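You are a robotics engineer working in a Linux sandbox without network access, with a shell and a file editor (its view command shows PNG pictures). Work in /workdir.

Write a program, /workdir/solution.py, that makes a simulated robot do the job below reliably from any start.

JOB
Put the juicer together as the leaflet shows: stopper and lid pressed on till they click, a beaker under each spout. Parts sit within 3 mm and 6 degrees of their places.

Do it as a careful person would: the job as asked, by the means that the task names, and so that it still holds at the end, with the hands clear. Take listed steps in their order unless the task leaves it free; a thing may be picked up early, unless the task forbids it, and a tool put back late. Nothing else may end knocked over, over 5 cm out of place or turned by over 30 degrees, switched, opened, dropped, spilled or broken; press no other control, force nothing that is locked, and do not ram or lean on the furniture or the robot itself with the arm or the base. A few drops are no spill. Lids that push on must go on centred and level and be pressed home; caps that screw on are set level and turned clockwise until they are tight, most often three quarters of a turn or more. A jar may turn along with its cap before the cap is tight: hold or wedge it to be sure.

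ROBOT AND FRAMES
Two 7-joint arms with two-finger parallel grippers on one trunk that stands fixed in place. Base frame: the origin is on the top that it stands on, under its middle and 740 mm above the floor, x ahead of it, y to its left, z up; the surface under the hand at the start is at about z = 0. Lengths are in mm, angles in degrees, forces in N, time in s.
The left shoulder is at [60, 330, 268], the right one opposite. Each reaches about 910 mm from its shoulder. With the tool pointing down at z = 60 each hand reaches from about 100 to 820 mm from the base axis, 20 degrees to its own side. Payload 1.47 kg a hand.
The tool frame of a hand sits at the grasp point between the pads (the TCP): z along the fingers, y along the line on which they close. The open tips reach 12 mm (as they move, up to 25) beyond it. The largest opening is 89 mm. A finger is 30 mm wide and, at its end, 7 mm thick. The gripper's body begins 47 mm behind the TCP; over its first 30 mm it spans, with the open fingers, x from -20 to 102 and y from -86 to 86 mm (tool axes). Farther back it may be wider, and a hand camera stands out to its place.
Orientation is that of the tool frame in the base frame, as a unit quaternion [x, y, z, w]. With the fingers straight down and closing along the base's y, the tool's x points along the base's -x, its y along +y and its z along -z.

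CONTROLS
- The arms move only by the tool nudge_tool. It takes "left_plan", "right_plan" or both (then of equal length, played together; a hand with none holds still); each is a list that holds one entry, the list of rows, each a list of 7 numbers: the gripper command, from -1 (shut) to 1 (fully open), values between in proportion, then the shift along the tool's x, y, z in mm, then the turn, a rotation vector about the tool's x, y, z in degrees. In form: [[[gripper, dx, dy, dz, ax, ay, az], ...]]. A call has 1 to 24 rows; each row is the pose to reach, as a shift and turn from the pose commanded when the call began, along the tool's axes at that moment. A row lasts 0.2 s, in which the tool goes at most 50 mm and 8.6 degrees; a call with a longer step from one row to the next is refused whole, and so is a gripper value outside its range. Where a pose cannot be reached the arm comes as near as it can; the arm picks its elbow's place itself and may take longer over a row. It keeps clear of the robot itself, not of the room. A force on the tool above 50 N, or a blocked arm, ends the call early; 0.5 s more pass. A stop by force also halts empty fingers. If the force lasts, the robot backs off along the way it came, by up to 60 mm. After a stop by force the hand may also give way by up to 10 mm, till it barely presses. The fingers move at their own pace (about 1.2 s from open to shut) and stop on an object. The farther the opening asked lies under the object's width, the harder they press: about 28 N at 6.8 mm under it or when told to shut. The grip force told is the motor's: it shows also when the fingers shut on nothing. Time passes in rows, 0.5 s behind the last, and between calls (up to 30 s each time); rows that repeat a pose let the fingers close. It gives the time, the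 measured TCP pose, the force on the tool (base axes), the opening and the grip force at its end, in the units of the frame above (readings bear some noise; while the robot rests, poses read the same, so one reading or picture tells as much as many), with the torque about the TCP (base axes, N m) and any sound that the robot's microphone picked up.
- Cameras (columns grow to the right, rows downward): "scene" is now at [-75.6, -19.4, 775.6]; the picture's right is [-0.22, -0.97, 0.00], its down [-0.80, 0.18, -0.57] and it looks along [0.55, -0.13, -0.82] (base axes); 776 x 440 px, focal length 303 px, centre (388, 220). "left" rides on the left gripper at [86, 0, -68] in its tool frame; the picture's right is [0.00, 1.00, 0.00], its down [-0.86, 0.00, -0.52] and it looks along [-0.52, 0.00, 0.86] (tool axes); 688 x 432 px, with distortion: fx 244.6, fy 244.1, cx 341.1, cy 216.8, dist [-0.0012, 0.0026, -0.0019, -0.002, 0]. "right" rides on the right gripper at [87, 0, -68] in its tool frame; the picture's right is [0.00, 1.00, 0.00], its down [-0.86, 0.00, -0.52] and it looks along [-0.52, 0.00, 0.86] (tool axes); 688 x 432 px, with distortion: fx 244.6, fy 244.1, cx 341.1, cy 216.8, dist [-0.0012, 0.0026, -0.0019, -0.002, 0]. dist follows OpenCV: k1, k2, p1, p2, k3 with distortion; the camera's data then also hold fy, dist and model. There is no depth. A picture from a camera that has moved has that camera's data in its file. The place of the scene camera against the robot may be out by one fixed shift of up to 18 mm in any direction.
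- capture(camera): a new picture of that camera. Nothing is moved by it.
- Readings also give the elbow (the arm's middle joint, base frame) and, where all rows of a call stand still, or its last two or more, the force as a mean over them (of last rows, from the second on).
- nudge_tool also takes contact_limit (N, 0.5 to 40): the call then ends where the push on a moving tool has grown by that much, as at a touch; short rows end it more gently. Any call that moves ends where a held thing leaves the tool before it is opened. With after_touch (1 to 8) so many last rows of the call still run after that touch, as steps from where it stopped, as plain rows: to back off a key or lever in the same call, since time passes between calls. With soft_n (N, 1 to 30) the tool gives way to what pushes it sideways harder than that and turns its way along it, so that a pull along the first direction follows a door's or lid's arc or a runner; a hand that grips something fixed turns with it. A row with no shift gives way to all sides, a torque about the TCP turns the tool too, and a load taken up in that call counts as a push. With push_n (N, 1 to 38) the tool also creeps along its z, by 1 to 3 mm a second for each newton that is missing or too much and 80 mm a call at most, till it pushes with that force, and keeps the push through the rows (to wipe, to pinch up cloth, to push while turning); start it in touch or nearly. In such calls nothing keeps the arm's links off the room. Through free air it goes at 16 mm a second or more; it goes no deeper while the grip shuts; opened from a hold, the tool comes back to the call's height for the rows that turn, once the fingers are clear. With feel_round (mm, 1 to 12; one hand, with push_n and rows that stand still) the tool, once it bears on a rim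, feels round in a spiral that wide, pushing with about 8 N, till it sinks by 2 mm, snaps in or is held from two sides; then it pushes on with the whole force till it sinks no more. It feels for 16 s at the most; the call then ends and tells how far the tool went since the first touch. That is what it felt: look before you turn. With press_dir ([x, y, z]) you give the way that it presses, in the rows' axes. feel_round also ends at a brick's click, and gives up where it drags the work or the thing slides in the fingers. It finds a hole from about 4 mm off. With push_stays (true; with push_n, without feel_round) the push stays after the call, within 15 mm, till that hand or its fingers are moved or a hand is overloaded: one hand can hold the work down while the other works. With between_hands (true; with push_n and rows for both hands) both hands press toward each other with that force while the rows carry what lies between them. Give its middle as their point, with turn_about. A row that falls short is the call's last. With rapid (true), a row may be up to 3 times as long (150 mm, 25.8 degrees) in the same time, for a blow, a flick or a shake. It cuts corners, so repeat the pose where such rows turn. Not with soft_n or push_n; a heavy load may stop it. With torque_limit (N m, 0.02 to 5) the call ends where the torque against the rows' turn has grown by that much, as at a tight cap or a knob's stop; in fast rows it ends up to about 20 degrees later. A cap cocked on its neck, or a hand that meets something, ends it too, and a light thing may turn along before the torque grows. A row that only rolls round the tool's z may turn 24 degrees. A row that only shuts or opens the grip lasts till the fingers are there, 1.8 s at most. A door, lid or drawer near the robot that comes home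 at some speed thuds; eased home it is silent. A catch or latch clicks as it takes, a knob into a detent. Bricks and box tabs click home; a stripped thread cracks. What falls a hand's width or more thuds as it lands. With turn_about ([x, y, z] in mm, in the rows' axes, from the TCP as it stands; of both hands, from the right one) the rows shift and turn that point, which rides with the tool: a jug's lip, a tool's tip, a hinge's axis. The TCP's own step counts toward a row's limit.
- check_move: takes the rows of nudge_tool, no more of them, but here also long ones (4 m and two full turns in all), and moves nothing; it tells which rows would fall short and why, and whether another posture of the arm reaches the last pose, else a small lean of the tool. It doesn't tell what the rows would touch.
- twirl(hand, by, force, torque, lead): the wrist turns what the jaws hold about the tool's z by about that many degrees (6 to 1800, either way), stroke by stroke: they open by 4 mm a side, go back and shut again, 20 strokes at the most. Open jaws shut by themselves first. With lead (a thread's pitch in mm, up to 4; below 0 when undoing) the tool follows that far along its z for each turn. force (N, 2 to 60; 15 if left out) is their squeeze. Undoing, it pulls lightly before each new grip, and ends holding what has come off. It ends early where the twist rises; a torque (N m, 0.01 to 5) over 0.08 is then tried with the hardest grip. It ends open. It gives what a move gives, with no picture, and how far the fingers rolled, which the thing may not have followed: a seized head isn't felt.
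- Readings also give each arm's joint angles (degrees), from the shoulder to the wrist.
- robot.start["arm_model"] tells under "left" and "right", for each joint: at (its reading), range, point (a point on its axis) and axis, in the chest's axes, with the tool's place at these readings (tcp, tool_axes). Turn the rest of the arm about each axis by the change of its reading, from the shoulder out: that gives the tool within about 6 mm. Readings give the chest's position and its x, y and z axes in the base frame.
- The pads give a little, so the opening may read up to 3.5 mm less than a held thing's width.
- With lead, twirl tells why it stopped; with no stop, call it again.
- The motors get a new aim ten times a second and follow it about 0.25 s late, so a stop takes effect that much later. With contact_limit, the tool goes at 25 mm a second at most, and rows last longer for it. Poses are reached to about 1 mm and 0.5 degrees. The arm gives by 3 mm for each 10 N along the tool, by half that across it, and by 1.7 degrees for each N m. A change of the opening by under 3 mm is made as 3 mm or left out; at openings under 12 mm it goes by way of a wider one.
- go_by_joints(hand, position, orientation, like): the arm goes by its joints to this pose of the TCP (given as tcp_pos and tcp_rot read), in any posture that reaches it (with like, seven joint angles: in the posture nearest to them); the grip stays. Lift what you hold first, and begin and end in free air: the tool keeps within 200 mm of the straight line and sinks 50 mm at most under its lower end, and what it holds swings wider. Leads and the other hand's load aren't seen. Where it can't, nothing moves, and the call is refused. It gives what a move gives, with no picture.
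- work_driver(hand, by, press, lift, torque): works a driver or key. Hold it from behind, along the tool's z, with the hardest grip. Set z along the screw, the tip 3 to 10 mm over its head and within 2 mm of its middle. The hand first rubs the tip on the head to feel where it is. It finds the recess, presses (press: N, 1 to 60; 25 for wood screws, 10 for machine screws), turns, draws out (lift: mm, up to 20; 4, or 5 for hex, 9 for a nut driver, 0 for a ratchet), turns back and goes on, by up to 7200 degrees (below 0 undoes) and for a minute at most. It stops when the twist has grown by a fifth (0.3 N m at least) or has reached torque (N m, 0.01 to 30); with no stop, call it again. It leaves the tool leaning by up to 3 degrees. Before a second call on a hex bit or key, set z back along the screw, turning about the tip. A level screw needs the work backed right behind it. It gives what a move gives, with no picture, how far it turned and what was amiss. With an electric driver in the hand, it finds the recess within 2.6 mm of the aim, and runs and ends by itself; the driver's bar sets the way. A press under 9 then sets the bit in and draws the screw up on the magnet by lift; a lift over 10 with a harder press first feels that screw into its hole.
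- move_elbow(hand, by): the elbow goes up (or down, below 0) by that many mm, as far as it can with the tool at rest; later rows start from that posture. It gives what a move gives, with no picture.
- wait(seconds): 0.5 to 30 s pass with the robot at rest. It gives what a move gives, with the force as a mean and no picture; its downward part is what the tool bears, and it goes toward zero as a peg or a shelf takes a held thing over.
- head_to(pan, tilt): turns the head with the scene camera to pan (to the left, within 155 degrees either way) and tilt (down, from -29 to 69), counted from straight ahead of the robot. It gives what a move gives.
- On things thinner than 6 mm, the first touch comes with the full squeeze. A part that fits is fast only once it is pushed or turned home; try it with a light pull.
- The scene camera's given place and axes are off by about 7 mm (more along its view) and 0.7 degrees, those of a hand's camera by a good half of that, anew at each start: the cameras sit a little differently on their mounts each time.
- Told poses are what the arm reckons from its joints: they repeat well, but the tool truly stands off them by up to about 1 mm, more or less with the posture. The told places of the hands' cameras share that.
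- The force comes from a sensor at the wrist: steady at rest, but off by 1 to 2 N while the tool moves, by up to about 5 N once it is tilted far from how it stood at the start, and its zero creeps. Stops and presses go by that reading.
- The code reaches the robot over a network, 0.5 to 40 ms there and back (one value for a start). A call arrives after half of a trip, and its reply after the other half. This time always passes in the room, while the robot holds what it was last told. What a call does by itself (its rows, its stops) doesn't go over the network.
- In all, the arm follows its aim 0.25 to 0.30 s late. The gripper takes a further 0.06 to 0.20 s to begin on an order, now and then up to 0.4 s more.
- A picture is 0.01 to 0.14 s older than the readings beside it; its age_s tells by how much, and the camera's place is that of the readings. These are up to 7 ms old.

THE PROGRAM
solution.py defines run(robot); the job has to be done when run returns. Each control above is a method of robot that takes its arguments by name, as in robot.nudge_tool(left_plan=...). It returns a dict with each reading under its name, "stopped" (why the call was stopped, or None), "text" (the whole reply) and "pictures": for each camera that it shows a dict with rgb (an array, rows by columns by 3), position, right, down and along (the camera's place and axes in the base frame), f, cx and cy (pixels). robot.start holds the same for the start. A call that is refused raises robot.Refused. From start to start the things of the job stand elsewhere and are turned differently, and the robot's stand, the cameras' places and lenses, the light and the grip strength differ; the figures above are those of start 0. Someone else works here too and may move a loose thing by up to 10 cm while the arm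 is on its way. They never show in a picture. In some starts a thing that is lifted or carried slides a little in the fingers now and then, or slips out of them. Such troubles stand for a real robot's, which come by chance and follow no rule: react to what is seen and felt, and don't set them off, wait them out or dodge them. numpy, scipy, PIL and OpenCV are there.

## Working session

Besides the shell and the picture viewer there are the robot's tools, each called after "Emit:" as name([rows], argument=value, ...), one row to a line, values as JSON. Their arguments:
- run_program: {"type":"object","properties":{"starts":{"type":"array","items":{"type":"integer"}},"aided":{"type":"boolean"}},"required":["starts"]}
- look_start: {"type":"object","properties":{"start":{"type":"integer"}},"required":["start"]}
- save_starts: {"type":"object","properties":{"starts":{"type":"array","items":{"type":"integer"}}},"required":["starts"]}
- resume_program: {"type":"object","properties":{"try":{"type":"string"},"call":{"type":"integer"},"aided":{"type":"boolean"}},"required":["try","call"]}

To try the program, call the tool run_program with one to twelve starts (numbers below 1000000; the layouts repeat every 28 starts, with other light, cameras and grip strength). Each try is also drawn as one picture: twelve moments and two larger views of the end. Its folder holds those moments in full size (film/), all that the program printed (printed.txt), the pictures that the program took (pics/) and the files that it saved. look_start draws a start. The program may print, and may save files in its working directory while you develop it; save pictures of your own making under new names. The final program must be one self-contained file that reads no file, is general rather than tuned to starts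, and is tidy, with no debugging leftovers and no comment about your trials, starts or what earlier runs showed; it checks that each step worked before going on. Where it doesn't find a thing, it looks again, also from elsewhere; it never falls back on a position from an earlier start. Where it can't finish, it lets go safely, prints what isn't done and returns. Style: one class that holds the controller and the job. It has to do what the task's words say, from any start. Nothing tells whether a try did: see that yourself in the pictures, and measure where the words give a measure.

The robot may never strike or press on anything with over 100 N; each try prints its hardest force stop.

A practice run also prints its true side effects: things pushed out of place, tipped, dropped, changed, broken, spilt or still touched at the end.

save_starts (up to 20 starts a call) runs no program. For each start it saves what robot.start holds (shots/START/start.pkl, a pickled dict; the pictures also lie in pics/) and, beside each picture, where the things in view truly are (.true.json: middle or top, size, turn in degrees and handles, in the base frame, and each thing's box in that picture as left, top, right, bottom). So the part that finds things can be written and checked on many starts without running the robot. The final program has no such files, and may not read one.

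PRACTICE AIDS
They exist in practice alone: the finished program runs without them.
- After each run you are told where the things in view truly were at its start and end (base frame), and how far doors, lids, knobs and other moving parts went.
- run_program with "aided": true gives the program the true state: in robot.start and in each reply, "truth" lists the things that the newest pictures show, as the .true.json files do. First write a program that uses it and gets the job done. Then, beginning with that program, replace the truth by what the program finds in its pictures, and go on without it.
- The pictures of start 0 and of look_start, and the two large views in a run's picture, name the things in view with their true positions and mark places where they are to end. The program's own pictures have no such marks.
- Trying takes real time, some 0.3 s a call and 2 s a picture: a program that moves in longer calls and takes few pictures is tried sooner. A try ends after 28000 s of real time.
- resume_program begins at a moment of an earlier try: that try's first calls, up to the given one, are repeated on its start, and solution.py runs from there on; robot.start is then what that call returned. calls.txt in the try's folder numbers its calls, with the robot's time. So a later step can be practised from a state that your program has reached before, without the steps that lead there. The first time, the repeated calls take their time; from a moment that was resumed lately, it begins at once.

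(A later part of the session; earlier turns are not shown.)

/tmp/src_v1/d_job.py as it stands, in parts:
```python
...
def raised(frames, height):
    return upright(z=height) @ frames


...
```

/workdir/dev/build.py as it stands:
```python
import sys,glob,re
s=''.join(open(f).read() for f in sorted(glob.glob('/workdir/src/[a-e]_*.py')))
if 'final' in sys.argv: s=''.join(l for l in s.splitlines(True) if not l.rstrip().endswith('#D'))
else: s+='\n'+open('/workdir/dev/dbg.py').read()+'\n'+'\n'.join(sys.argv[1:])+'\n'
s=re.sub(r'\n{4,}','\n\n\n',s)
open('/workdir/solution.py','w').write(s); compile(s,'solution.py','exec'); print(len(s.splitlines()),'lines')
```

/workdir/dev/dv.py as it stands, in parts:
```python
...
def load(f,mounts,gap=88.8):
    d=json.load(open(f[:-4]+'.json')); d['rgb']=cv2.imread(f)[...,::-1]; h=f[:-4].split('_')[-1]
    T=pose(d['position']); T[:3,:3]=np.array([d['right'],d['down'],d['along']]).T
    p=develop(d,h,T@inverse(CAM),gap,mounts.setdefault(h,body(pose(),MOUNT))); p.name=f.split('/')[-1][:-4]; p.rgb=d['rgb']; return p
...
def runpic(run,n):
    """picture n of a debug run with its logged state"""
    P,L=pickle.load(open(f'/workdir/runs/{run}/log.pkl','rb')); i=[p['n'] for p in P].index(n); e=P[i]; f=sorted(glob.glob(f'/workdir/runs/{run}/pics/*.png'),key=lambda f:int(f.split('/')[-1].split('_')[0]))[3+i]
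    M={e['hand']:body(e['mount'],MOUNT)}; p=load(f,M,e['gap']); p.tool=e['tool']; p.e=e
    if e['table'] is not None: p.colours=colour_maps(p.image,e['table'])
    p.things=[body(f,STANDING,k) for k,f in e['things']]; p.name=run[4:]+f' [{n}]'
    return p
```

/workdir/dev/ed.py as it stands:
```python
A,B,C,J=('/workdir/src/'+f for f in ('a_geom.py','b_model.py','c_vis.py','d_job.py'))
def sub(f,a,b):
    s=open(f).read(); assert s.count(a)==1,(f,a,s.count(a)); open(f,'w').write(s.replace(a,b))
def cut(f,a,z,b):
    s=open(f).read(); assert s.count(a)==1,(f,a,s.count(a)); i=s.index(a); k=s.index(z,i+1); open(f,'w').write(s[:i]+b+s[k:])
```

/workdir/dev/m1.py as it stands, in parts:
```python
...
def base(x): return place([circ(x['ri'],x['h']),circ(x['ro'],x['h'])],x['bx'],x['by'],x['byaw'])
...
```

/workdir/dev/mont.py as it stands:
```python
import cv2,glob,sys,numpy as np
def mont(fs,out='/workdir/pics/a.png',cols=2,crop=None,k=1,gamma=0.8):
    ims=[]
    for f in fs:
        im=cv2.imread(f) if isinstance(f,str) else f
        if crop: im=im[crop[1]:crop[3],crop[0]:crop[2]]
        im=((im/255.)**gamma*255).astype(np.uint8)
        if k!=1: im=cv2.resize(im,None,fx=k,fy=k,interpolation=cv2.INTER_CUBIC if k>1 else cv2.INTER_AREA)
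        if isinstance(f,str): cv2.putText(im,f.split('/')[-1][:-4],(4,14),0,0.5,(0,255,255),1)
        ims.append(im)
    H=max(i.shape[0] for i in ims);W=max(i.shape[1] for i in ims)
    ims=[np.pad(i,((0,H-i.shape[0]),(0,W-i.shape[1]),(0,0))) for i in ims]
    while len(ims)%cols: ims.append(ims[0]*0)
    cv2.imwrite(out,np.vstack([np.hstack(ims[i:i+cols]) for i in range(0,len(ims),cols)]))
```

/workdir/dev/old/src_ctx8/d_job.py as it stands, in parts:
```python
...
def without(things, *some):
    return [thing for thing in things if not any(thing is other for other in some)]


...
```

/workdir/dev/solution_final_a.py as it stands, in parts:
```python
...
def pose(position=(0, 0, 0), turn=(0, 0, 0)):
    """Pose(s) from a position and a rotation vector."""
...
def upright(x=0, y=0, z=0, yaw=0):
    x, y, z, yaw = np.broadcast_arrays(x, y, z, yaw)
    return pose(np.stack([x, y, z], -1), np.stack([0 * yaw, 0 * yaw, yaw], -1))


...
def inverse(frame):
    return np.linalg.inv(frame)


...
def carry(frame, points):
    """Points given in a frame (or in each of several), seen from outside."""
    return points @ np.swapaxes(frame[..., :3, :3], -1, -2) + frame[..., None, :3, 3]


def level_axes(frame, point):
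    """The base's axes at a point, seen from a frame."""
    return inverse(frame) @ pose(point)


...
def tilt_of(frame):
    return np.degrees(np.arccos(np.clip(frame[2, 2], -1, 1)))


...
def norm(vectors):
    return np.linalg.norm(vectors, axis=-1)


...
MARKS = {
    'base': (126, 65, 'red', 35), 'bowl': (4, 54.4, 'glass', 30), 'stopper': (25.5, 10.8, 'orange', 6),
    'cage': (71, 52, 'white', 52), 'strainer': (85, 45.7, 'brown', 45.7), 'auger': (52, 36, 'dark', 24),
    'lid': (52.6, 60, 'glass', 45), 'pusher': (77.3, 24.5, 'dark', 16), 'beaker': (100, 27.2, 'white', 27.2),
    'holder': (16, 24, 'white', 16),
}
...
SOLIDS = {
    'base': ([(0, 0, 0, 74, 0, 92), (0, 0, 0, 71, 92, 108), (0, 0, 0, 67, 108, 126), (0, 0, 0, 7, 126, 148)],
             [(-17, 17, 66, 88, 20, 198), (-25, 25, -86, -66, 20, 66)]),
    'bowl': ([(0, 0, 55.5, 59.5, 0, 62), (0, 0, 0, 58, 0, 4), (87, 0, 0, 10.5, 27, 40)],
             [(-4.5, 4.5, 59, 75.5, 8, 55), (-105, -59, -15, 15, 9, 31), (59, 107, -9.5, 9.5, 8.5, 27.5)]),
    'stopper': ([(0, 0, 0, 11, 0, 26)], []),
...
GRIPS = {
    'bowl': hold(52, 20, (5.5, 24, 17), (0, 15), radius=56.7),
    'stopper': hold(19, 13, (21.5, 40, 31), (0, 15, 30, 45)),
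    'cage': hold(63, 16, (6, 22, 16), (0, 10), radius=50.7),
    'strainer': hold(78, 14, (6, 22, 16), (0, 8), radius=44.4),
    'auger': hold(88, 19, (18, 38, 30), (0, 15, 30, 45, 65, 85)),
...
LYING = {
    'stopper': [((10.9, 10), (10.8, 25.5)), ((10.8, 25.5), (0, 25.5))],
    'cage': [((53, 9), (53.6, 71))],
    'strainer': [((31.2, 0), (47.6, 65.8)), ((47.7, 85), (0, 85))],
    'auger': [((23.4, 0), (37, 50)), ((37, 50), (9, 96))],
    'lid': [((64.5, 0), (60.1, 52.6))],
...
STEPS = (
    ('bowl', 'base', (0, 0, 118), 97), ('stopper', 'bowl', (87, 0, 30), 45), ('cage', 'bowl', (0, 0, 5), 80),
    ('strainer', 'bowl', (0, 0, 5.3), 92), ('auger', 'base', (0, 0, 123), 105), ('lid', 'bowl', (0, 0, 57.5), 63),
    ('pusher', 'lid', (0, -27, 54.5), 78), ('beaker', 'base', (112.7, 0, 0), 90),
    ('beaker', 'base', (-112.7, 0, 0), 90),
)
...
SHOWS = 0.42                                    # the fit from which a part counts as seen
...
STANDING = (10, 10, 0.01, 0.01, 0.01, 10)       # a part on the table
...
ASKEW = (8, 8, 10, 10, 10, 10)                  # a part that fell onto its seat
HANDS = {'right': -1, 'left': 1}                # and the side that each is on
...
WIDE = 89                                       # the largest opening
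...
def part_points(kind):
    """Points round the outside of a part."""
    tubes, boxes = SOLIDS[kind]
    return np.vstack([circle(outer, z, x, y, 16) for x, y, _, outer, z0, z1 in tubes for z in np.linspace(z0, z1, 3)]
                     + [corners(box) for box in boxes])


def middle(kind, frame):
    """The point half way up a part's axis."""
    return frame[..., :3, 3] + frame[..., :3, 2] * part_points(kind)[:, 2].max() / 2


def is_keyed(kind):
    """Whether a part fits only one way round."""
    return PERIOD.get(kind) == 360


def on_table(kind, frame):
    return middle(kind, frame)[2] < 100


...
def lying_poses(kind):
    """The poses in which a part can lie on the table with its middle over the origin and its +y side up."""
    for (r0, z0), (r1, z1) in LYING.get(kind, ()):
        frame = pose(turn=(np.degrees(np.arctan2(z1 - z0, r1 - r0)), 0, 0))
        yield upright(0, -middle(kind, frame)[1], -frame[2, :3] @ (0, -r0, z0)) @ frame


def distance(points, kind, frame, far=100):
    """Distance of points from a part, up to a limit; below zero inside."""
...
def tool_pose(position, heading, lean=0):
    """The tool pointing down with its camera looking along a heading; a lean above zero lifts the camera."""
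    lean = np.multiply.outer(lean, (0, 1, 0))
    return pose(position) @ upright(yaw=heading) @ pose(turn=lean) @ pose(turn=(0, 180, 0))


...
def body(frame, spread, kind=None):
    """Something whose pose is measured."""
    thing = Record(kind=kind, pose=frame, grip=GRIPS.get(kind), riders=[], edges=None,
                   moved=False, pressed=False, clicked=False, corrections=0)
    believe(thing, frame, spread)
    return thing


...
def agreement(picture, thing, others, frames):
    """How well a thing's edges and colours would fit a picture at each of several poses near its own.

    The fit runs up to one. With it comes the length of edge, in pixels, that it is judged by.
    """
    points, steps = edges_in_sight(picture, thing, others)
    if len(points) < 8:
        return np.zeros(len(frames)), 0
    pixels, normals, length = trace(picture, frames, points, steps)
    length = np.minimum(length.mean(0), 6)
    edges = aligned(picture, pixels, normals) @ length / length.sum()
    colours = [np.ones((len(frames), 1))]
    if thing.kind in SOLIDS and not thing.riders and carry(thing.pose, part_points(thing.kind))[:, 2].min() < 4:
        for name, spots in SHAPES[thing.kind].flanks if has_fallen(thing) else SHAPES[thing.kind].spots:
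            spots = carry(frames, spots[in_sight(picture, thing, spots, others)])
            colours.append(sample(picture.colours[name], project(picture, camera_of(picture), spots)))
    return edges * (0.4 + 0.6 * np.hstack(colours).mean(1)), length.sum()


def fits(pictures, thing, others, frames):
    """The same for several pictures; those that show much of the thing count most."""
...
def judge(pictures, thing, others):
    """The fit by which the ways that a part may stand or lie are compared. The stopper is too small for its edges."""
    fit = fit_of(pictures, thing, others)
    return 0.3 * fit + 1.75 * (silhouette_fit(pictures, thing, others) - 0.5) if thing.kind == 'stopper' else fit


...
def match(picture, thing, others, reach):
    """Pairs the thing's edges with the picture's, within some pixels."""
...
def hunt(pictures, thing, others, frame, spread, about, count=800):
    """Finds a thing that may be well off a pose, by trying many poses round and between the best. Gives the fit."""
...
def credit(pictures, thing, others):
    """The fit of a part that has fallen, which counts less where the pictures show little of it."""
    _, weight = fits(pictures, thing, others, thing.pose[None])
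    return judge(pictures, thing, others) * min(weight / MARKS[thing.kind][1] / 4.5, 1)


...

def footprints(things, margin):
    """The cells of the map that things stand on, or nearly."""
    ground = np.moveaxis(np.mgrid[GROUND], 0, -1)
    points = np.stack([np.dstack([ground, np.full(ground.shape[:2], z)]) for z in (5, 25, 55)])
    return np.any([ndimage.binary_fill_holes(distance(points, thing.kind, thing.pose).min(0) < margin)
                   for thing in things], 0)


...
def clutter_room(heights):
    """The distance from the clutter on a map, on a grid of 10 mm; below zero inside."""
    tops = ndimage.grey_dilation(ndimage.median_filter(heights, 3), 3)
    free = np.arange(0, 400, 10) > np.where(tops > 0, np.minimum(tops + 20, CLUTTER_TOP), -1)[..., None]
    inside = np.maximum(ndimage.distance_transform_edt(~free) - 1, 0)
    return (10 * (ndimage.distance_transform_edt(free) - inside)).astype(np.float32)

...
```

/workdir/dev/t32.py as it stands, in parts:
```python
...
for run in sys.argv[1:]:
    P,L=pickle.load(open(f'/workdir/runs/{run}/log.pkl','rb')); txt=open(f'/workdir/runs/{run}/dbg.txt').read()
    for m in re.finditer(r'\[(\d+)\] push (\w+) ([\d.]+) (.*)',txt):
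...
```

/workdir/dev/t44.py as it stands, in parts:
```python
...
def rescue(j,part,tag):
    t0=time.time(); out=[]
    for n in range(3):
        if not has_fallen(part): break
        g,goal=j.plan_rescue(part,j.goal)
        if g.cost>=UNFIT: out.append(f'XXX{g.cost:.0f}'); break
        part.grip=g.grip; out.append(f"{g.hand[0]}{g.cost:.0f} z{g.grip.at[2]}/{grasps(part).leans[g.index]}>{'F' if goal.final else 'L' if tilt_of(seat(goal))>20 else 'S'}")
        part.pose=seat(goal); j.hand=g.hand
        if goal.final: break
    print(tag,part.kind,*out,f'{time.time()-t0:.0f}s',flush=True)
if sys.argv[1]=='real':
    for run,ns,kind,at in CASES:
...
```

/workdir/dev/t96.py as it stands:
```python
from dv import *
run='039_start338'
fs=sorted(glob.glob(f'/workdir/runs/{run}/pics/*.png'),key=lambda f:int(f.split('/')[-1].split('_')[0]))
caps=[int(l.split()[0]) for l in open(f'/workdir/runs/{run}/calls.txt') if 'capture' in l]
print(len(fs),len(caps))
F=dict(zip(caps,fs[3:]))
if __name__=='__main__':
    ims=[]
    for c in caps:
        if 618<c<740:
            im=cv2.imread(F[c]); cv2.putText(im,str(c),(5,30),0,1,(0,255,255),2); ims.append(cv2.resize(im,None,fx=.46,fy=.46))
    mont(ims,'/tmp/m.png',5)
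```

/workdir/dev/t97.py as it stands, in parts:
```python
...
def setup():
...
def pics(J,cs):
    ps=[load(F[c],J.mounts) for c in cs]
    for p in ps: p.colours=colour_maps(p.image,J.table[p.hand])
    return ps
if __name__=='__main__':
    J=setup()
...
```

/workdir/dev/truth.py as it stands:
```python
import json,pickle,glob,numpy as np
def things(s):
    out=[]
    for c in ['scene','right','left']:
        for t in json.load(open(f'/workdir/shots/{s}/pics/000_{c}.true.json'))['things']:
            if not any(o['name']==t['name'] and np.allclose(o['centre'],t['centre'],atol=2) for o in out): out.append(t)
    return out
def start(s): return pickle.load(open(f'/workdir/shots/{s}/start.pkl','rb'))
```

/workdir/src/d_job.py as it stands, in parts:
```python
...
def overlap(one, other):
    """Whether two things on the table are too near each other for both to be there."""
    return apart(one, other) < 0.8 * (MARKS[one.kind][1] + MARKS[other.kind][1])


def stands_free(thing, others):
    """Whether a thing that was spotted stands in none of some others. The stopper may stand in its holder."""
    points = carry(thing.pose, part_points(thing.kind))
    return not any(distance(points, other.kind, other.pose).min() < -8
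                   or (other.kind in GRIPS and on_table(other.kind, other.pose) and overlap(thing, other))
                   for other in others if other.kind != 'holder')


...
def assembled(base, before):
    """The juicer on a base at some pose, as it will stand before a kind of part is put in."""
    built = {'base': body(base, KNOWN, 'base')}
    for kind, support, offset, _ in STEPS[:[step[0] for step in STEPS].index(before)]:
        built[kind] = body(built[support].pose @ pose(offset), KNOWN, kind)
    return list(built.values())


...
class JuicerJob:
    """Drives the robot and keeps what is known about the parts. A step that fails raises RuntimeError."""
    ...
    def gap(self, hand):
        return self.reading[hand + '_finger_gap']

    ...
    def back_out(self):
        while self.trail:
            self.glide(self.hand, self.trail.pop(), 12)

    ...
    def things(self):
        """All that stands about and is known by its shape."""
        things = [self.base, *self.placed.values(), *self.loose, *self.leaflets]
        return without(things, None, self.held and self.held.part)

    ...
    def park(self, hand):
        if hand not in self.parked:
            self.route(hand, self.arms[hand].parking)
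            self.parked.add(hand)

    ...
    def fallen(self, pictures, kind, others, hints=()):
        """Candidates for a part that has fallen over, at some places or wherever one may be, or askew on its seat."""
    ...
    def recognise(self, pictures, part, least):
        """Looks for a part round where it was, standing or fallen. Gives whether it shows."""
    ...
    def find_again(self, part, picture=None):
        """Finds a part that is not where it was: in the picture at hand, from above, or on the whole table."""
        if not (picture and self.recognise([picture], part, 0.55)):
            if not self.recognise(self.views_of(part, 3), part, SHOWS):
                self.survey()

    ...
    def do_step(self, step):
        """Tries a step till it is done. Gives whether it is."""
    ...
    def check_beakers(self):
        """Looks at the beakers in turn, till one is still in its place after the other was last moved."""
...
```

```bash
cd /workdir && PYTHONPATH=dev python3 - <<'E'
from ed import *
sub(C,"""    if thing.kind in SOLIDS and not thing.riders and carry(thing.pose, part_points(thing.kind))[:, 2].min() < 4:
""","""    if thing.kind in SOLIDS and not (thing.riders or thing.edges) and on_table(thing.kind, thing.pose):
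""")
sub(C,"""def footprints(things, margin):""",'''def prop_up(pictures, thing, others):
    """A fallen part as it would lie on something low, if pictures from several places speak for that."""
    propped, frame = body(thing.pose, STANDING, thing.kind), raised(thing.pose, 8)
    hunt(pictures, propped, others, frame, ASKEW, level_axes(frame, middle(thing.kind, frame)), 400)
    propped.fit = credit(pictures, propped, others)
    lowest = carry(propped.pose, part_points(thing.kind))[:, 2].min()
    return propped if propped.fit > thing.fit + 0.08 and lowest > -3 else thing


def footprints(things, margin):''')
E
sed -n 492,528p src/d_job.py
cat > dev/t99.py <<'E'
from t97 import *
J=setup()
for cs in ([626,628,630],[700,702,704],[711,713,715]):
    ps=pics(J,cs); o=without(J.things(),J.part); t0=time.time()
    for t in J.fallen(ps,'beaker',o):
        u=prop_up(ps,t,o)
        print(cs,f'{t.fit:.2f}',middle('beaker',t.pose),round(tilt_of(t.pose)),'->',f'{u.fit:.2f}',middle('beaker',u.pose),round(tilt_of(u.pose)),[ (round(float(a[0]),2),round(w)) for a,w in (agreement(p,u,o,u.pose[None]) for p in ps)],round(time.time()-t0))
E
cd dev && OMP_NUM_THREADS=1 python3 t99.py
```

```text
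    def fallen(self, pictures, kind, others, hints=()):
        """Candidates for a part that has fallen over, at some places or wherever one may be, or askew on its seat."""
        candidates = []
        if self.heights is not None and kind in FALLEN_GRIPS:
            places = [place for place in strays(pictures, kind, self.heights, others + self.fixtures)
                      if self.wall_distance(place) > MARKS[kind][1]]
            for place in [*hints, *places[:4]]:
                near = sorted(pictures, key=lambda picture: norm(picture.told[:2, 3] - place))[:4]
                candidates.append((size_up_leaning if is_keyed(kind) else size_up_lying)(near, kind, place, others))
            candidates = [thing for thing in candidates if stands_free(thing, others + self.fixtures)]
        if self.part and self.part.kind == kind and not on_table(kind, seat(self.goal)):
            frame = seat(self.goal)
            frame = frame @ upright(yaw=(yaw_of(self.part.pose) - yaw_of(frame)) * (not is_keyed(kind)))
            thing = body(frame, SEATED, kind)
            hunt(pictures, thing, others, frame, ASKEW, level_axes(frame, middle(kind, frame)))
            thing.fit = credit(pictures, thing, others)
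            if middle(kind, thing.pose)[2] > middle(kind, frame)[2] - 3:
                candidates.append(thing)
        return candidates

    def recognise(self, pictures, part, least):
        """Looks for a part round where it was, standing or fallen. Gives whether it shows."""
        (x, y, _), others = middle(part.kind, part.pose), without(self.things(), part)
        candidates = [size_up(pictures, part.kind, *place, others)
                      for place in [(x, y), *spot(pictures, part.kind, (x - 250, x + 250, y - 250, y + 250), 4)]]
        candidates = [thing for thing in candidates if stands_free(thing, others + self.fixtures)]
        for thing in candidates:
            settle([thing], others, False)
        hints = [thing.pose[:2, 3] for thing in choose(candidates, [part.kind], 0.3)]
        if hints or len(pictures) > 1:
            candidates += self.fallen(pictures, part.kind, others, hints)
        D.recognised(self, part, candidates)  #D
        found = choose(candidates, [part.kind], least)
        if found:
            put(part, found[0].pose)
        return bool(found)

220 217
14 [('base', array([ 227., -157.])), ('strainer', array([433.,  23.])), ('stopper', array([ 352., -286.])), ('beaker', array([ 602., -218.])), ('beaker', array([ 336., -707.])), ('pusher', array([380., 134.])), ('auger', array([169.,  72.])), ('cage', array([299.,  34.])), ('bowl', array([ 230., -451.])), ('lid', array([ 618., -465.])), ('leaflet', array([548., 125.])), ('leaflet', array([546., 595.]))]
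[626, 628, 630] 0.20 [ 478.84 -412.42   27.09] 88 -> 0.64 [ 483.42 -375.8    42.64] 88 [(0.7, 236), (0.6, 249), (0.62, 184)] 7
[626, 628, 630] 0.40 [ 478.38 -376.33   27.09] 88 -> 0.55 [ 483.27 -376.7    43.93] 95 [(0.63, 203), (0.51, 323), (0.56, 251)] 8
[626, 628, 630] 0.19 [280.85 306.46  27.09] 88 -> 0.19 [280.85 306.46  27.09] 88 [(0.19, 172), (0.19, 293), (0.0, 0)] 8
[626, 628, 630] 0.76 [129.42 -83.81  27.09] 88 -> 0.76 [129.42 -83.81  27.09] 88 [(0.0, 0), (0.93, 100), (0.0, 0)] 8
[700, 702, 704] 0.41 [ 486.08 -371.13   27.09] 88 -> 0.60 [ 483.17 -377.29   42.28] 93 [(0.72, 289), (0.49, 237), (0.56, 296)] 8
[700, 702, 704] 0.32 [ 482.99 -388.93   27.09] 88 -> 0.66 [ 483.61 -376.9    42.65] 88 [(0.68, 385), (0.59, 237), (0.67, 224)] 8
[700, 702, 704] 0.07 [ 385.86 -778.95   27.09] 88 -> 0.07 [ 385.86 -778.95   27.09] 88 [(0.0, 0), (0.07, 378), (0.05, 179)] 8
[711, 713, 715] 0.38 [ 484.03 -374.64   27.09] 88 -> 0.60 [ 482.79 -377.18   41.18] 93 [(0.73, 287), (0.54, 235), (0.56, 388)] 13
[711, 713, 715] 0.37 [ 487.05 -387.78   27.09] 88 -> 0.69 [ 483.57 -376.55   42.33] 89 [(0.72, 385), (0.63, 234), (0.66, 290)] 13
```

```bash
cd /workdir && cat > dev/t100.py <<'E'
from t97 import *
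J=setup()
def ratio(ps,t,o): return fits(ps,t,o,t.pose[None])[1]/fits(ps,t,[],t.pose[None])[1]
for cs in ([626,628,630],):
    ps=pics(J,cs); o=without(J.things(),J.part)
    for t in J.fallen(ps,'beaker',o): print(f'{t.fit:.2f}',middle('beaker',t.pose),round(ratio(ps,t,o),2))
# seated parts seen from views_of poses
import copy
p0=ps[0]
for k,nx in zip([s[0] for s in STEPS[:7]],[s[0] for s in STEPS[1:8]]):
    built=assembled(J.base.pose,nx); t=built[-1]; c=middle(k,t.pose); out=[]
    for h in (max(c[2]+150,250),360):
        vs=[]
        for hd in (0,120,240):
            tool=upright(*c[:2],h)@tool_pose((0,0,0),hd)@upright(x=50); p=Record(**vars(p0)); p.told=tool@inverse(p0.tool)@p0.told; p.tool=tool; vs.append(p)
        out.append(round(ratio(vs,t,built[:-1]),2))
    print(k,out)
E
cd dev && OMP_NUM_THREADS=1 python3 t100.py; grep -l "size_up_lying\|fallen(\|recognise(" t*.py | tr '\n' ' '
```

```text
220 217
14 [('base', array([ 227., -157.])), ('strainer', array([433.,  23.])), ('stopper', array([ 352., -286.])), ('beaker', array([ 602., -218.])), ('beaker', array([ 336., -707.])), ('pusher', array([380., 134.])), ('auger', array([169.,  72.])), ('cage', array([299.,  34.])), ('bowl', array([ 230., -451.])), ('lid', array([ 618., -465.])), ('leaflet', array([548., 125.])), ('leaflet', array([546., 595.]))]
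0.20 [ 478.84 -412.42   27.09] 1.0
0.40 [ 478.38 -376.33   27.09] 1.0
0.19 [280.85 306.46  27.09] 1.0
0.76 [129.42 -83.81  27.09] 0.28
bowl [np.float64(0.93), np.float64(0.93)]
stopper [np.float64(0.93), np.float64(1.0)]
cage [np.float64(0.82), np.float64(0.84)]
strainer [np.float64(0.93), np.float64(0.95)]
auger [np.float64(0.58), np.float64(0.63)]
lid [np.float64(0.98), np.float64(0.98)]
pusher [np.float64(0.76), np.float64(0.72)]
t100.py t40.py t44.py t45.py t47.py t51.py t52.py t62.py t97.py t98.py t99.py 
```

```bash
cd /workdir && for f in runs/03[3-8]*/dbg.txt; do n=$(grep -c "recognise [a-gi-z]" $f); [ $n -gt 0 ] && echo $f $n $(grep -c DROPPED $f); done | tr '\n' ';'
```

```text
runs/034_start292/dbg.txt 1 0;runs/034_start293/dbg.txt 4 0;runs/034_start294/dbg.txt 13 0;runs/034_start295/dbg.txt 1 0;runs/034_start297/dbg.txt 4 0;runs/034_start310/dbg.txt 2 0;runs/034_start315/dbg.txt 2 0;runs/035_start41/dbg.txt 1 0;runs/036_start31/dbg.txt 6 1;runs/036_start35/dbg.txt 8 2;runs/036_start41/dbg.txt 3 3;runs/036_start47/dbg.txt 22 2;runs/036_start55/dbg.txt 5 2;runs/036_start62/dbg.txt 12 1;runs/037_start293/dbg.txt 2 0;runs/037_start294/dbg.txt 2 0;runs/037_start295/dbg.txt 1 0;runs/037_start317/dbg.txt 2 0;runs/037_start321/dbg.txt 1 0;runs/038_start327/dbg.txt 1 0;runs/038_start328/dbg.txt 1 0;runs/038_start331/dbg.txt 1 0;
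```

```bash
cd /workdir && PYTHONPATH=dev python3 - <<'E'
from ed import *
sub(C,"""    _, weight = fits(pictures, thing, others, thing.pose[None])
    return judge(pictures, thing, others) * min(weight / MARKS[thing.kind][1] / 4.5, 1)
""","""    shown, whole = (fits(pictures, thing, screens, thing.pose[None])[1] for screens in (others, []))
    return judge(pictures, thing, others) * min(shown / MARKS[thing.kind][1] / 4.5, 1) * min(1.8 * shown / whole, 1)
""")
sub(C,'''    """A fallen part as it would lie on something low, if pictures from several places speak for that."""
    propped, frame = body(thing.pose, STANDING, thing.kind), raised(thing.pose, 8)
''','''    """A fallen part as it would lie on something low, if it fits the table badly and several pictures bear that out."""
    if len(pictures) < 2 or thing.fit > 0.55:
        return thing
    propped, frame = body(thing.pose, STANDING, thing.kind), raised(thing.pose, 8)
''')
sub(J,"""                candidates.append((size_up_leaning if is_keyed(kind) else size_up_lying)(near, kind, place, others))
""","""                thing = (size_up_leaning if is_keyed(kind) else size_up_lying)(near, kind, place, others)
                candidates.append(prop_up(near, thing, others))
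""")
E
grep -n "recognise [a-gi-z]\|DROPPED\|survey wall" runs/036_start35/dbg.txt runs/036_start55/dbg.txt | cut -c1-330; ls runs/036_start35; cat dev/t62.py | head -30
```

```text
runs/036_start35/dbg.txt:3:[30] survey wall [745, 895] {'right': array([ 2.7, -3.8,  4.5,  0. , -0.2, -0. ]), 'left': array([-0.3, -2.8, -6.8,  0.3,  0.2, -0.1])}
runs/036_start35/dbg.txt:30:[79] survey wall [745, 895] {'right': array([ 2.7, -3.9,  4.5,  0. , -0.2, -0. ]), 'left': array([-0.4, -2.6, -6.8,  0.4,  0.2, -0.1])}
runs/036_start35/dbg.txt:86:[156] recognise cage 0.04@[ 251.  -299.5   35.5]t0 0.75@[ 177.2 -242.9   35.5]t0 0.14@[ 191.4 -254.    53.3]t89 0.00@[ 232.5 -464.3  158.5]t0
runs/036_start35/dbg.txt:149:[300] DROPPED lid [ 260.4 -169.6  194.1]
runs/036_start35/dbg.txt:151:[309] recognise lid 0.01@[ 261.8 -196.6   57.5]t0 0.69@[ 319.7 -198.6   57.5]t0 0.72@[ 319.4 -198.7   58.2]t1 0.32@[ 321.9 -197.9   -8.5]t177 0.30@[424.9 151.4  82.5]t48
runs/036_start35/dbg.txt:171:[341] DROPPED lid [ 217.8 -198.2  220.4]
runs/036_start35/dbg.txt:173:[349] recognise lid 0.01@[ 259.  -199.5   57.5]t0 0.18@[ 231.6 -329.6   57.5]t0 0.56@[ 208.  -329.2   60.4]t94 0.34@[416.7 133.6  48.9]t142
runs/036_start35/dbg.txt:184:[388] recognise lid 0.07@[ 422.3 -385.9   57.5]t0 0.10@[ 411.  -385.8   57.5]t0 0.06@[ 423.  -452.    57.5]t0 0.07@[ 455.1 -377.4   57.5]t0 0.05@[ 441.  -420.9   57.5]t0 0.56@[ 413.9 -382.4   60.8]t94 0.58@[ 113.7 -607.1   23.4]t152 0.33@[406.2 -16.    6.9]t172
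runs/036_start35/dbg.txt:188:[394] recognise lid 0.01@[ 109.6 -614.6   57.5]t0
runs/036_start35/dbg.txt:189:[403] recognise lid 0.02@[ 122.9 -602.6   57.5]t0 0.43@[ 403.9 -424.6   78.3]t26 0.37@[ 313.1 -328.8   54.2]t98
runs/036_start35/dbg.txt:193:[408] recognise lid 0.20@[ 396.6 -418.1   57.5]t0 0.21@[ 392.4 -448.7   57.5]t0
runs/036_start35/dbg.txt:194:[417] recognise lid 0.05@[ 408.6 -422.    57.5]t0 0.10@[ 410.8 -405.8   57.5]t0 0.59@[ 413.8 -382.4   61.2]t94 0.42@[  96.6 -571.3   86.7]t28
runs/036_start55/dbg.txt:3:[29] survey wall [745, 995] {'right': array([ 0.5,  4.6, -0.7,  0.6,  0.2, -0.2]), 'left': array([ 3. ,  0.2,  0.3, -0.1,  0.1, -0.2])}
runs/036_start55/dbg.txt:23:[71] survey wall [745, 995] {'right': array([ 0.5,  4.6, -0.8,  0.6,  0.2, -0.2]), 'left': array([ 3. ,  0.3,  0.3, -0.1,  0.1, -0.2])}
runs/036_start55/dbg.txt:97:[178] recognise strainer 0.01@[414.4 -66.7  42.5]t0 0.93@[ 407.2 -119.7   42.5]t0 0.37@[ 396.5 -120.3   40.6]t76 0.00@[ 534.9 -219.4  165.8]t0
runs/036_start55/dbg.txt:136:[254] DROPPED lid [ 422.8 -130.7  195.9]
runs/036_start55/dbg.txt:138:[263] recognise lid 0.01@[ 388.9 -114.6   57.5]t0 0.64@[ 394.1 -183.4   57.5]t0 0.67@[ 393.1 -184.1   58. ]t2 0.67@[ 393.2 -183.9   58.1]t2
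runs/036_start55/dbg.txt:145:[283] DROPPED lid [ 370.3 -102.7  236.6]
runs/036_start55/dbg.txt:147:[291] recognise lid 0.00@[ 337.4 -120.5   57.5]t0 0.27@[464.1  39.6  57.5]t0 0.14@[474.5  55.3  57.5]t0 0.32@[470.   46.9  48.6]t110 0.37@[ -43.1 -144.8   76.1]t35
runs/036_start55/dbg.txt:149:[322] survey wall [745, 995] {'right': array([ 0.5,  4.6, -0.8,  0.6,  0.2, -0.2]), 'left': array([ 3. ,  0.3,  0.4, -0.1,  0.1, -0.2])}
runs/036_start55/dbg.txt:253:[372] recognise lid 0.16@[483.4  18.2  57.5]t0 0.15@[475.5  23.9  57.5]t0
runs/036_start55/dbg.txt:256:[402] survey wall [745, 995] {'right': array([ 0.5,  4.6, -0.8,  0.6,  0.2, -0.2]), 'left': array([ 3. ,  0.3,  0.3, -0.1,  0.1, -0.2])}
runs/036_start55/dbg.txt:290:[457] recognise lid 0.09@[ 308.8 -256.5   57.5]t0 0.08@[ 328.6 -247.8   57.5]t0 0.03@[ 272.2 -277.6   57.5]t0 0.04@[ 303.  -275.    57.5]t0 0.49@[ 311.9 -257.8   60. ]t94 0.36@[ -75.8 -244.2   60.5]t90 0.29@[ 533.8 -209.3  236.5]t14
calls.txt
dbg.txt
film
film.png
log.pkl
map1.pkl
map2.pkl
pics
printed.txt
solution.py
from dv import *
run='025_start203'
P,L=pickle.load(open(f'/workdir/runs/{run}/log.pkl','rb'))
ns=[p['n'] for p in P if 486<p['n']<=507]; print(ns)
ps=[runpic(run,n) for n in ns]
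others=[t for t in ps[0].things if not(t.kind=='beaker' and t.pose[1,3]>-400)]
t=size_up_lying(ps,'beaker',np.array([113.5,-611.8]),others); print(t.fit,t.weight,twist(t.pose),[agreement(p,t,others,t.pose[None]) for p in ps])
ims=[overlay(p,[t],others,size=688,full=True) for p in ps]
cv2.imwrite('/workdir/pics/a.png',np.vstack([np.hstack(ims[:2]),np.hstack([ims[2],ims[2]*0])]))
```

```bash
cd /workdir && cat > dev/t101.py <<'E'
from dv import *
import re
cv2.setNumThreads(1)
class Dm:
    def __getattr__(s,k): return lambda *a,**kw: None
import dv; dv.D=D=Dm()
def events(run):
    out=[];k=0
    for l in open(f'/workdir/runs/{run}/dbg.txt'):
        if 'survey wall' in l: k+=1
        m=re.match(r'\[(\d+)\] recognise (\w+) (.*)',l)
        if m and m[2]!='holder':
            c=[(float(a),np.array(b.split(),float),int(t)) for a,b,t in re.findall(r'(-?[\d.]+)@\[([^\]]*)\]t(\d+)',m[3])]
            out.append((int(m[1]),m[2],c,k))
    return out
def state(run,ev):
    n,kind,c,k=ev; P,L=pickle.load(open(f'/workdir/runs/{run}/log.pkl','rb'))
    last=[p for p in P if p['n']<=n][-3:]
    use=last if all('fits' not in p and p['gap']>85 for p in last) else last[-1:]
    ps=[runpic(run,p['n']) for p in use]
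    J=JuicerJob(Record(start=TR.start(2),Refused=KeyError))
    J.heights,J.walls,_,_=pickle.load(open(f'/workdir/runs/{run}/map{k}.pkl','rb'))
    J.loose=ps[-1].things
    part=min((t for t in J.loose if t.kind==kind),key=lambda t:norm(middle(kind,t.pose)[:2]-c[0][1][:2]))
    return J,ps,part
if __name__=='__main__':
    runs=[f.split('/')[-2] for f in sorted(glob.glob('/workdir/runs/03[4-8]*/dbg.txt'))]
    evs=[(r,e) for r in runs for e in events(r) if e[2]]
    for i,(run,ev) in enumerate(evs):
        if i%2!=int(sys.argv[1]): continue
        try: J,ps,part=state(run,ev)
        except Exception as e: print(run,ev[0],'skip',repr(e)); continue
        if len(ps)==1 and not any(t>20 for _,_,t in ev[2]): continue
        got=[]; D.recognised=lambda j,p,c: got.extend(c); t0=time.time()
        J.recognise(ps,part,SHOWS)
        sh=lambda c: ' '.join(f'{f:.2f}@{m.round().astype(int)}t{t:.0f}' for f,m,t in sorted(c,key=lambda x:-x[0])[:3])
        print(run[4:],ev[0],ev[1],len(ps),f'{time.time()-t0:.0f}s\n    old',sh(ev[2]),'\n    new',sh([(t.fit,middle(t.kind,t.pose),tilt_of(t.pose)) for t in got]),flush=True)
E
cd dev && (OMP_NUM_THREADS=1 timeout 560 python3 t101.py 0 > /tmp/r0.txt 2>&1 & OMP_NUM_THREADS=1 timeout 560 python3 t101.py 1 > /tmp/r1.txt 2>&1; wait); cat /tmp/r0.txt /tmp/r1.txt | sed 's/\[ */[/g; s/  */ /g'
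```

```text
start292 138 strainer 1 2s
 old 0.92@[468 233 42]t0 0.47@[468 230 41]t76 0.06@[458 191 42]t0 
 new 0.92@[468 233 43]t0 0.46@[466 230 41]t76 0.06@[458 191 42]t0
start293 298 lid 3 42s
 old 0.93@[388 -124 236]t11 0.01@[461 -487 58]t0 
 new 0.38@[360 -794 47]t133 0.26@[181 -702 56]t121 0.01@[461 -487 58]t0
start294 197 stopper 3 7s
 old 0.86@[206 -267 163]t1 -0.00@[572 -374 11]t90 -0.00@[545 -299 11]t90 
 new -0.00@[572 -374 11]t90 -0.00@[542 -298 11]t90 -0.60@[53 -220 13]t0
start294 220 stopper 3 7s
 old 0.85@[206 -267 163]t1 -0.00@[541 -298 11]t90 -0.61@[53 -220 13]t0 
 new -0.00@[542 -298 11]t90 -0.61@[53 -220 13]t0 -0.63@[160 -199 13]t0
start294 242 stopper 3 6s
 old 0.84@[206 -267 163]t1 -0.00@[497 -374 11]t90 -0.60@[52 -220 13]t0 
 new -0.00@[495 -372 11]t90 -0.48@[420 -377 11]t90 -0.60@[52 -220 13]t0
start294 264 stopper 3 6s
 old 0.85@[206 -267 162]t1 -0.00@[492 -368 12]t180 -0.60@[53 -220 13]t0 
 new -0.00@[492 -368 12]t180 -0.26@[424 -383 11]t90 -0.60@[53 -220 13]t0
start294 287 stopper 3 6s
 old 0.85@[206 -267 163]t1 -0.00@[572 -372 11]t90 -0.00@[497 -369 11]t90 
 new -0.00@[497 -371 12]t180 -0.00@[572 -372 11]t90 -0.60@[53 -220 13]t0
start294 309 stopper 3 5s
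 old 0.86@[206 -267 162]t1 -0.00@[497 -375 11]t90 -0.00@[548 -300 12]t180 
 new -0.00@[549 -300 13]t180 -0.00@[497 -375 11]t90 -0.55@[417 -386 11]t90
start295 74 bowl 3 79s
 old 0.05@[-9 6 31]t0 0.02@[399 104 31]t0 
 new 0.44@[-73 92 64]t39 0.05@[-9 6 31]t0 0.02@[399 104 31]t0
start297 252 auger 3 5s
 old 0.56@[440 -200 35]t75 0.34@[190 -423 32]t121 0.27@[299 -314 182]t13 
 new 0.57@[440 -200 35]t75 0.34@[181 -456 32]t121 0.20@[431 -185 49]t0
start297 685 beaker 3 16s
 old 0.81@[181 -177 50]t0 0.81@[181 -177 50]t0 0.23@[158 -455 27]t88 
 new 0.81@[181 -177 50]t0 0.81@[181 -177 50]t0 0.22@[161 -460 27]t88
start315 230 strainer 3 4s
 old 0.72@[419 -522 41]t76 0.11@[405 -522 42]t0 0.09@[426 -498 42]t0 
 new 0.72@[419 -522 41]t76 0.11@[405 -521 42]t0 0.09@[425 -498 42]t0
start31 222 lid 3 53s
 old 0.59@[377 -528 60]t94 0.31@[405 -764 74]t48 0.21@[-112 -394 74]t79 
 new 0.59@[377 -528 60]t94 0.31@[405 -764 74]t48 0.21@[-112 -394 74]t79
start31 257 lid 3 39s
 old 0.55@[377 -528 60]t94 0.21@[388 -792 73]t72 0.13@[377 -527 58]t0 
 new 0.55@[377 -528 60]t94 0.21@[388 -792 73]t72 0.13@[377 -527 57]t0
start35 156 cage 1 2s
 old 0.75@[177 -243 36]t0 0.14@[191 -254 53]t89 0.04@[251 -300 36]t0 
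 new 0.75@[177 -243 36]t0 0.14@[191 -254 53]t89 0.04@[251 -299 35]t0
start35 349 lid 3 56s
 old 0.56@[208 -329 60]t94 0.34@[417 134 49]t142 0.18@[232 -330 58]t0 
 new 0.56@[208 -329 60]t94 0.34@[417 134 49]t142 0.18@[232 -330 57]t0
start41 223 lid 3 77s
 old 0.68@[287 25 58]t0 0.68@[287 25 58]t0 0.68@[287 25 58]t0 
 new 0.68@[287 25 57]t0 0.68@[287 25 57]t0 0.68@[287 25 57]t1
start41 301 lid 3 22s
 old 0.65@[208 -562 60]t94 0.33@[404 -135 238]t4 0.19@[213 -562 58]t0 
 new 0.65@[208 -562 60]t94 0.19@[213 -562 57]t0 0.11@[181 -543 57]t0
start47 257 lid 3 20s
 old 0.69@[177 -212 51]t121 0.07@[164 -197 58]t0 0.04@[204 -199 58]t0 
 new 0.69@[177 -212 51]t121 0.07@[164 -197 57]t0 0.04@[204 -199 58]t0
start47 303 lid 3 33s
 old 0.66@[174 -197 54]t113 0.23@[449 -34 47]t127 0.13@[163 -196 58]t0 
 new 0.66@[174 -197 54]t113 0.17@[496 -36 85]t51 0.13@[163 -196 57]t0
start47 351 lid 3 31s
 old 0.66@[174 -197 55]t113 0.45@[416 -13 37]t145 0.09@[159 -188 58]t0 
 new 0.66@[174 -197 55]t113 0.45@[446 -16 44]t127 0.09@[159 -188 58]t0
start293 195 auger 3 11s
 old 0.48@[226 166 35]t75 0.30@[402 -142 170]t28 0.25@[241 457 32]t121 
 new 0.48@[225 166 35]t75 0.23@[241 458 32]t121 0.23@[-95 139 45]t109
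start294 71 stopper 1 1s
 old 0.69@[604 -398 11]t90 0.67@[600 -404 13]t0 0.00@[205 -268 161]t0 
 new 0.69@[602 -397 12]t180 0.67@[599 -404 13]t0 -0.86@[645 -393 13]t0
start294 209 stopper 3 8s
 old 0.86@[206 -267 163]t1 -0.00@[567 -378 11]t90 -0.00@[497 -369 11]t90 
 new -0.00@[496 -371 12]t180 -0.00@[568 -379 11]t90 -0.60@[53 -220 13]t0
start294 231 stopper 3 7s
 old 0.85@[206 -267 162]t1 -0.00@[492 -368 12]t180 -0.57@[420 -388 12]t180 
 new -0.00@[492 -368 12]t180 -0.22@[420 -387 12]t180 -0.60@[52 -220 13]t0
start294 253 stopper 3 6s
 old 0.86@[205 -267 162]t1 -0.00@[492 -368 12]t180 -0.51@[422 -382 11]t90 
 new -0.00@[493 -370 11]t90 -0.18@[423 -381 11]t90 -0.61@[53 -220 13]t0
start294 275 stopper 3 6s
 old 0.85@[206 -267 162]t1 -0.00@[492 -368 12]t180 -0.61@[53 -220 13]t0 
 new -0.00@[493 -370 11]t90 -0.34@[423 -379 11]t90 -0.61@[53 -220 13]t0
start294 298 stopper 3 7s
 old 0.85@[206 -267 162]t1 -0.00@[542 -299 12]t180 -0.63@[55 -218 13]t0 
 new -0.00@[542 -299 13]t180 -0.01@[433 -32 11]t90 -0.63@[55 -219 13]t0
start294 320 stopper 3 7s
 old 0.86@[205 -267 162]t1 -0.00@[492 -368 12]t180 -0.61@[53 -219 13]t0 
 new -0.00@[493 -370 11]t90 -0.32@[422 -382 11]t90 -0.61@[53 -219 13]t0
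start297 182 auger 3 8s
 old 0.19@[456 36 49]t0 0.18@[211 -552 32]t121 0.04@[357 -196 49]t0 
 new 0.19@[456 36 49]t0 0.19@[209 -552 32]t121 0.04@[357 -196 49]t0
start310 229 auger 3 11s
 old 0.49@[233 101 35]t75 0.32@[323 393 35]t75 0.31@[224 -163 180]t15 
 new 0.49@[233 101 35]t75 0.32@[323 392 35]t75 0.31@[308 288 32]t121
start315 195 strainer 3 7s
 old 0.67@[353 -351 41]t76 0.42@[283 2 41]t76 0.24@[135 -615 42]t180 
 new 0.67@[353 -351 41]t76 0.41@[283 2 41]t76 0.20@[135 -615 42]t180
start31 240 lid 3 44s
 old 0.55@[377 -528 60]t93 0.22@[386 -792 74]t72 0.11@[373 -530 58]t0 
 new 0.55@[377 -528 60]t93 0.21@[387 -793 74]t70 0.11@[373 -530 58]t0
start31 297 lid 3 44s
 old 0.50@[364 -480 60]t94 0.27@[403 -760 87]t56 0.15@[361 -477 58]t0 
 new 0.50@[364 -480 60]t94 0.32@[437 -763 84]t56 0.15@[361 -477 58]t0
start31 314 lid 3 32s
 old 0.46@[364 -480 60]t94 0.31@[400 -767 82]t54 0.12@[353 -477 58]t0 
 new 0.46@[364 -480 60]t94 0.20@[393 -769 78]t52 0.12@[353 -477 58]t0
start35 309 lid 3 75s
 old 0.72@[319 -199 58]t1 0.69@[320 -199 58]t0 0.32@[322 -198 -8]t177 
 new 0.72@[319 -199 58]t1 0.69@[320 -199 58]t0 0.32@[322 -198 -8]t177
start35 388 lid 3 45s
 old 0.58@[114 -607 23]t152 0.56@[414 -382 61]t94 0.33@[406 -16 7]t172 
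 new 0.56@[414 -382 61]t94 0.56@[108 -609 20]t152 0.33@[406 -16 7]t172
start35 403 lid 3 36s
 old 0.43@[404 -425 78]t26 0.37@[313 -329 54]t98 0.02@[123 -603 58]t0 
 new 0.17@[404 -424 82]t24 0.02@[123 -603 57]t0
start35 417 lid 3 43s
 old 0.59@[414 -382 61]t94 0.42@[97 -571 87]t28 0.10@[411 -406 58]t0 
 new 0.59@[414 -382 61]t94 0.43@[100 -584 18]t152 0.37@[398 -30 80]t51
start41 251 lid 3 81s
 old 0.68@[231 141 58]t0 0.68@[231 141 57]t0 0.68@[231 141 57]t0 
 new 0.68@[231 141 57]t0 0.68@[231 141 57]t0 0.68@[231 141 57]t0
```

```bash
cd /workdir && PYTHONPATH=dev python3 - <<'E'
from ed import *
sub(C,"""    lowest = carry(propped.pose, part_points(thing.kind))[:, 2].min()
    return propped if propped.fit > thing.fit + 0.08 and lowest > -3 else thing
""","""    higher = middle(thing.kind, propped.pose)[2] > middle(thing.kind, thing.pose)[2]
    return propped if higher and propped.fit > thing.fit + 0.08 else thing
""")
sub(J,'''    """Whether a thing that was spotted stands in none of some others. The stopper may stand in its holder."""
    points = carry(thing.pose, part_points(thing.kind))
    return not any(distance(points, other.kind, other.pose).min() < -8
                   or (other.kind in GRIPS and on_table(other.kind, other.pose) and overlap(thing, other))
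                   for other in others if other.kind != 'holder')
''','''    """Whether a spotted thing stands neither in the table nor in some others. The stopper may stand in its holder."""
    points = carry(thing.pose, part_points(thing.kind))
    return points[:, 2].min() > -20 and not any(
        distance(points, other.kind, other.pose).min() < -8
        or (other.kind in GRIPS and on_table(other.kind, other.pose) and overlap(thing, other))
        for other in others if other.kind != 'holder')
''')
E
cd dev && python3 - <<'E'
from dv import *
for k in LYING:
    print(k,[round(carry(f,part_points(k))[:,2].min(),1) for f in lying_poses(k)])
E
sed -n '612,632p' ../runs/039_start338/calls.txt | cut -c1-170; OMP_NUM_THREADS=1 python3 t97.py
```

```text
stopper [np.float64(-0.2), np.float64(-0.5)]
cage [np.float64(-0.7)]
strainer [np.float64(-5.6), np.float64(0.0)]
auger [np.float64(-13.1), np.float64(-5.2)]
lid [np.float64(-2.6)]
pusher [np.float64(-1.4), np.float64(-0.7)]
beaker [np.float64(-3.0)]
612 1088.7 s nudge_tool
613 1089.6 s nudge_tool
614 1091.4 s nudge_tool
615 1091.4 s capture
616 1092.2 s nudge_tool
617 1094.3 s nudge_tool
618 1095.3 s nudge_tool
619 1095.3 s capture
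620 1097.5 s go_by_joints
621 1100.1 s go_by_joints
622 1101.3 s go_by_joints
623 1104.0 s nudge_tool
624 1108.8 s go_by_joints
625 1110.3 s nudge_tool
626 1110.3 s capture
627 1113.7 s go_by_joints
628 1113.7 s capture
629 1116.8 s go_by_joints
630 1116.8 s capture
631 1132.0 s go_by_joints
632 1134.4 s go_by_joints
220 217
14 [('base', array([ 227., -157.])), ('strainer', array([433.,  23.])), ('stopper', array([ 352., -286.])), ('beaker', array([ 602., -218.])), ('beaker', array([ 336., -707.])), ('pusher', array([380., 134.])), ('auger', array([169.,  72.])), ('cage', array([299.,  34.])), ('bowl', array([ 230., -451.])), ('lid', array([ 618., -465.])), ('leaflet', array([548., 125.])), ('leaflet', array([546., 595.]))]
   -0.01@[ 455. -289.   50.]t0 0.64@[ 483. -376.   43.]t88 0.55@[ 483. -377.   44.]t95 0.19@[281. 306.  27.]t88 0.39@[129. -84.  27.]t88
[626, 628, 630] True [ 483.42 -375.8    42.64] 87.72758799881944 7.872856855392456
   -0.02@[ 457. -306.   50.]t0 0.60@[ 483. -377.   42.]t93 0.66@[ 484. -377.   43.]t88 0.07@[ 386. -779.   27.]t88
[700, 702, 704] True [ 483.61 -376.9    42.65] 88.17257792146799 7.614079713821411
   -0.03@[ 458. -306.   50.]t0 0.60@[ 483. -377.   41.]t93 0.69@[ 484. -377.   42.]t89
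[711, 713, 715] True [ 483.57 -376.55   42.33] 88.77033031490723 8.479818105697632
687 0.67 565 [-0.22  0.02 -1.03 -0.   -0.28 -0.01]
694 0.6 586 [ 0.17  0.04 -1.73 -0.   -0.34 -0.01]
708 0.66 565 [-0.68  0.02 -0.86 -0.   -0.18 -0.  ]
719 0.63 565 [-0.11  0.05 -2.12 -0.   -0.01 -0.  ]
736 0.55 579 [-0.18  0.04 -1.71 -0.    0.01  0.  ]
```

```bash
cd /workdir/dev && cat > t102.py <<'E'
from t97 import *
import base64,zlib
J=setup()
d={k:v for k,v in vars(J).items() if k not in('robot','failures','reading','tour','room')}
for t in J.things(): t.views=[]
s=base64.b64encode(zlib.compress(pickle.dumps(d))).decode()
open('/tmp/pre.py','w').write(f'''
import base64,zlib
def _run(robot):
    J=JuicerJob.__new__(JuicerJob); vars(J).update(pickle.loads(zlib.decompress(base64.b64decode({s!r}))))
    J.robot=robot; J.failures=RuntimeError,ValueError,robot.Refused; J.reading=robot.start
    J.room=clutter_room(J.heights); J.aim={{h:J.tool(h) for h in HANDS}}; J.hand='right'
    J.opening={{h:(WIDE if J.gap(h)>85 else max(J.gap(h),1)) for h in HANDS}}
    J.find_again(J.part)
    print(J.do_step(STEPS[8]))
    J.check_beakers(); J.back_out()
    for h in HANDS: J.park(h)
''')
print(len(s))
E
OMP_NUM_THREADS=1 python3 t102.py && cd .. && python3 dev/build.py "MAXFAIL=12" "$(cat /tmp/pre.py)"
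```

```text
220 217
14 [('base', array([ 227., -157.])), ('strainer', array([433.,  23.])), ('stopper', array([ 352., -286.])), ('beaker', array([ 602., -218.])), ('beaker', array([ 336., -707.])), ('pusher', array([380., 134.])), ('auger', array([169.,  72.])), ('cage', array([299.,  34.])), ('bowl', array([ 230., -451.])), ('lid', array([ 618., -465.])), ('leaflet', array([548., 125.])), ('leaflet', array([546., 595.]))]
8756
2322 lines
```

Emit:
resume_program(try="039_start338", call=625)

```text
start 338: the program ran to its end; ended at 1346 s after 136 calls; force stops 0; side effects: none; picture: runs/040_start338/film.png
truly, at the start (base frame, mm): juicer base middle [189.0, -142.0, 99.0], turned -16.0 degrees; juicer bowl middle [226.0, -458.0, 31.0], turned 174.0 degrees; wiper cage middle [299.0, 34.0, 36.0], turned -85.0 degrees; strainer middle [432.0, 22.0, 43.0], turned 87.0 degrees; auger middle [168.0, 71.0, 49.0], turned 100.0 degrees; pusher middle [379.0, 134.0, 39.0], turned 87.0 degrees; beaker middle [600.0, -219.0, 50.0], turned -103.0 degrees; beaker middle [336.0, -706.0, 50.0], turned 156.0 degrees; spout stopper middle [351.0, -287.0, 13.0], turned -53.0 degrees; juicer lid middle [614.0, -460.0, 58.0], turned 26.0 degrees; stopper holder middle [483.0, -390.0, 8.0], turned -90.0 degrees; empty carrot pouch middle [293.0, 270.0, 60.0], turned 0.0 degrees; empty kale pouch middle [428.0, 270.0, 60.0], turned 0.0 degrees; leaflet middle [644.0, 125.0, 133.0], turned -90.0 degrees
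truly, at the end (base frame, mm): juicer base middle [228.0, -153.0, 99.0], turned -15.0 degrees; juicer bowl middle [230.0, -151.0, 149.0], turned -16.0 degrees; wiper cage middle [226.0, -157.0, 159.0], turned -15.0 degrees; strainer middle [227.0, -157.0, 166.0], turned -17.0 degrees; auger middle [226.0, -157.0, 172.0], turned 84.0 degrees; pusher middle [220.0, -183.0, 269.0], turned -6.0 degrees; beaker middle [335.0, -187.0, 50.0], turned -152.0 degrees; beaker middle [119.0, -128.0, 50.0], turned 76.0 degrees; spout stopper middle [310.0, -181.0, 161.0], turned 36.0 degrees; juicer lid middle [228.0, -152.0, 233.0], turned -15.0 degrees; small croquette middle [223.0, -892.0, 17.0], turned -90.0 degrees; blue bridge middle [240.0, 595.0, 5.0], turned -90.0 degrees; filling stand middle [357.0, 595.0, 71.0], turned -90.0 degrees; small croquette middle [143.0, -892.0, 17.0], turned -90.0 degrees
True
```

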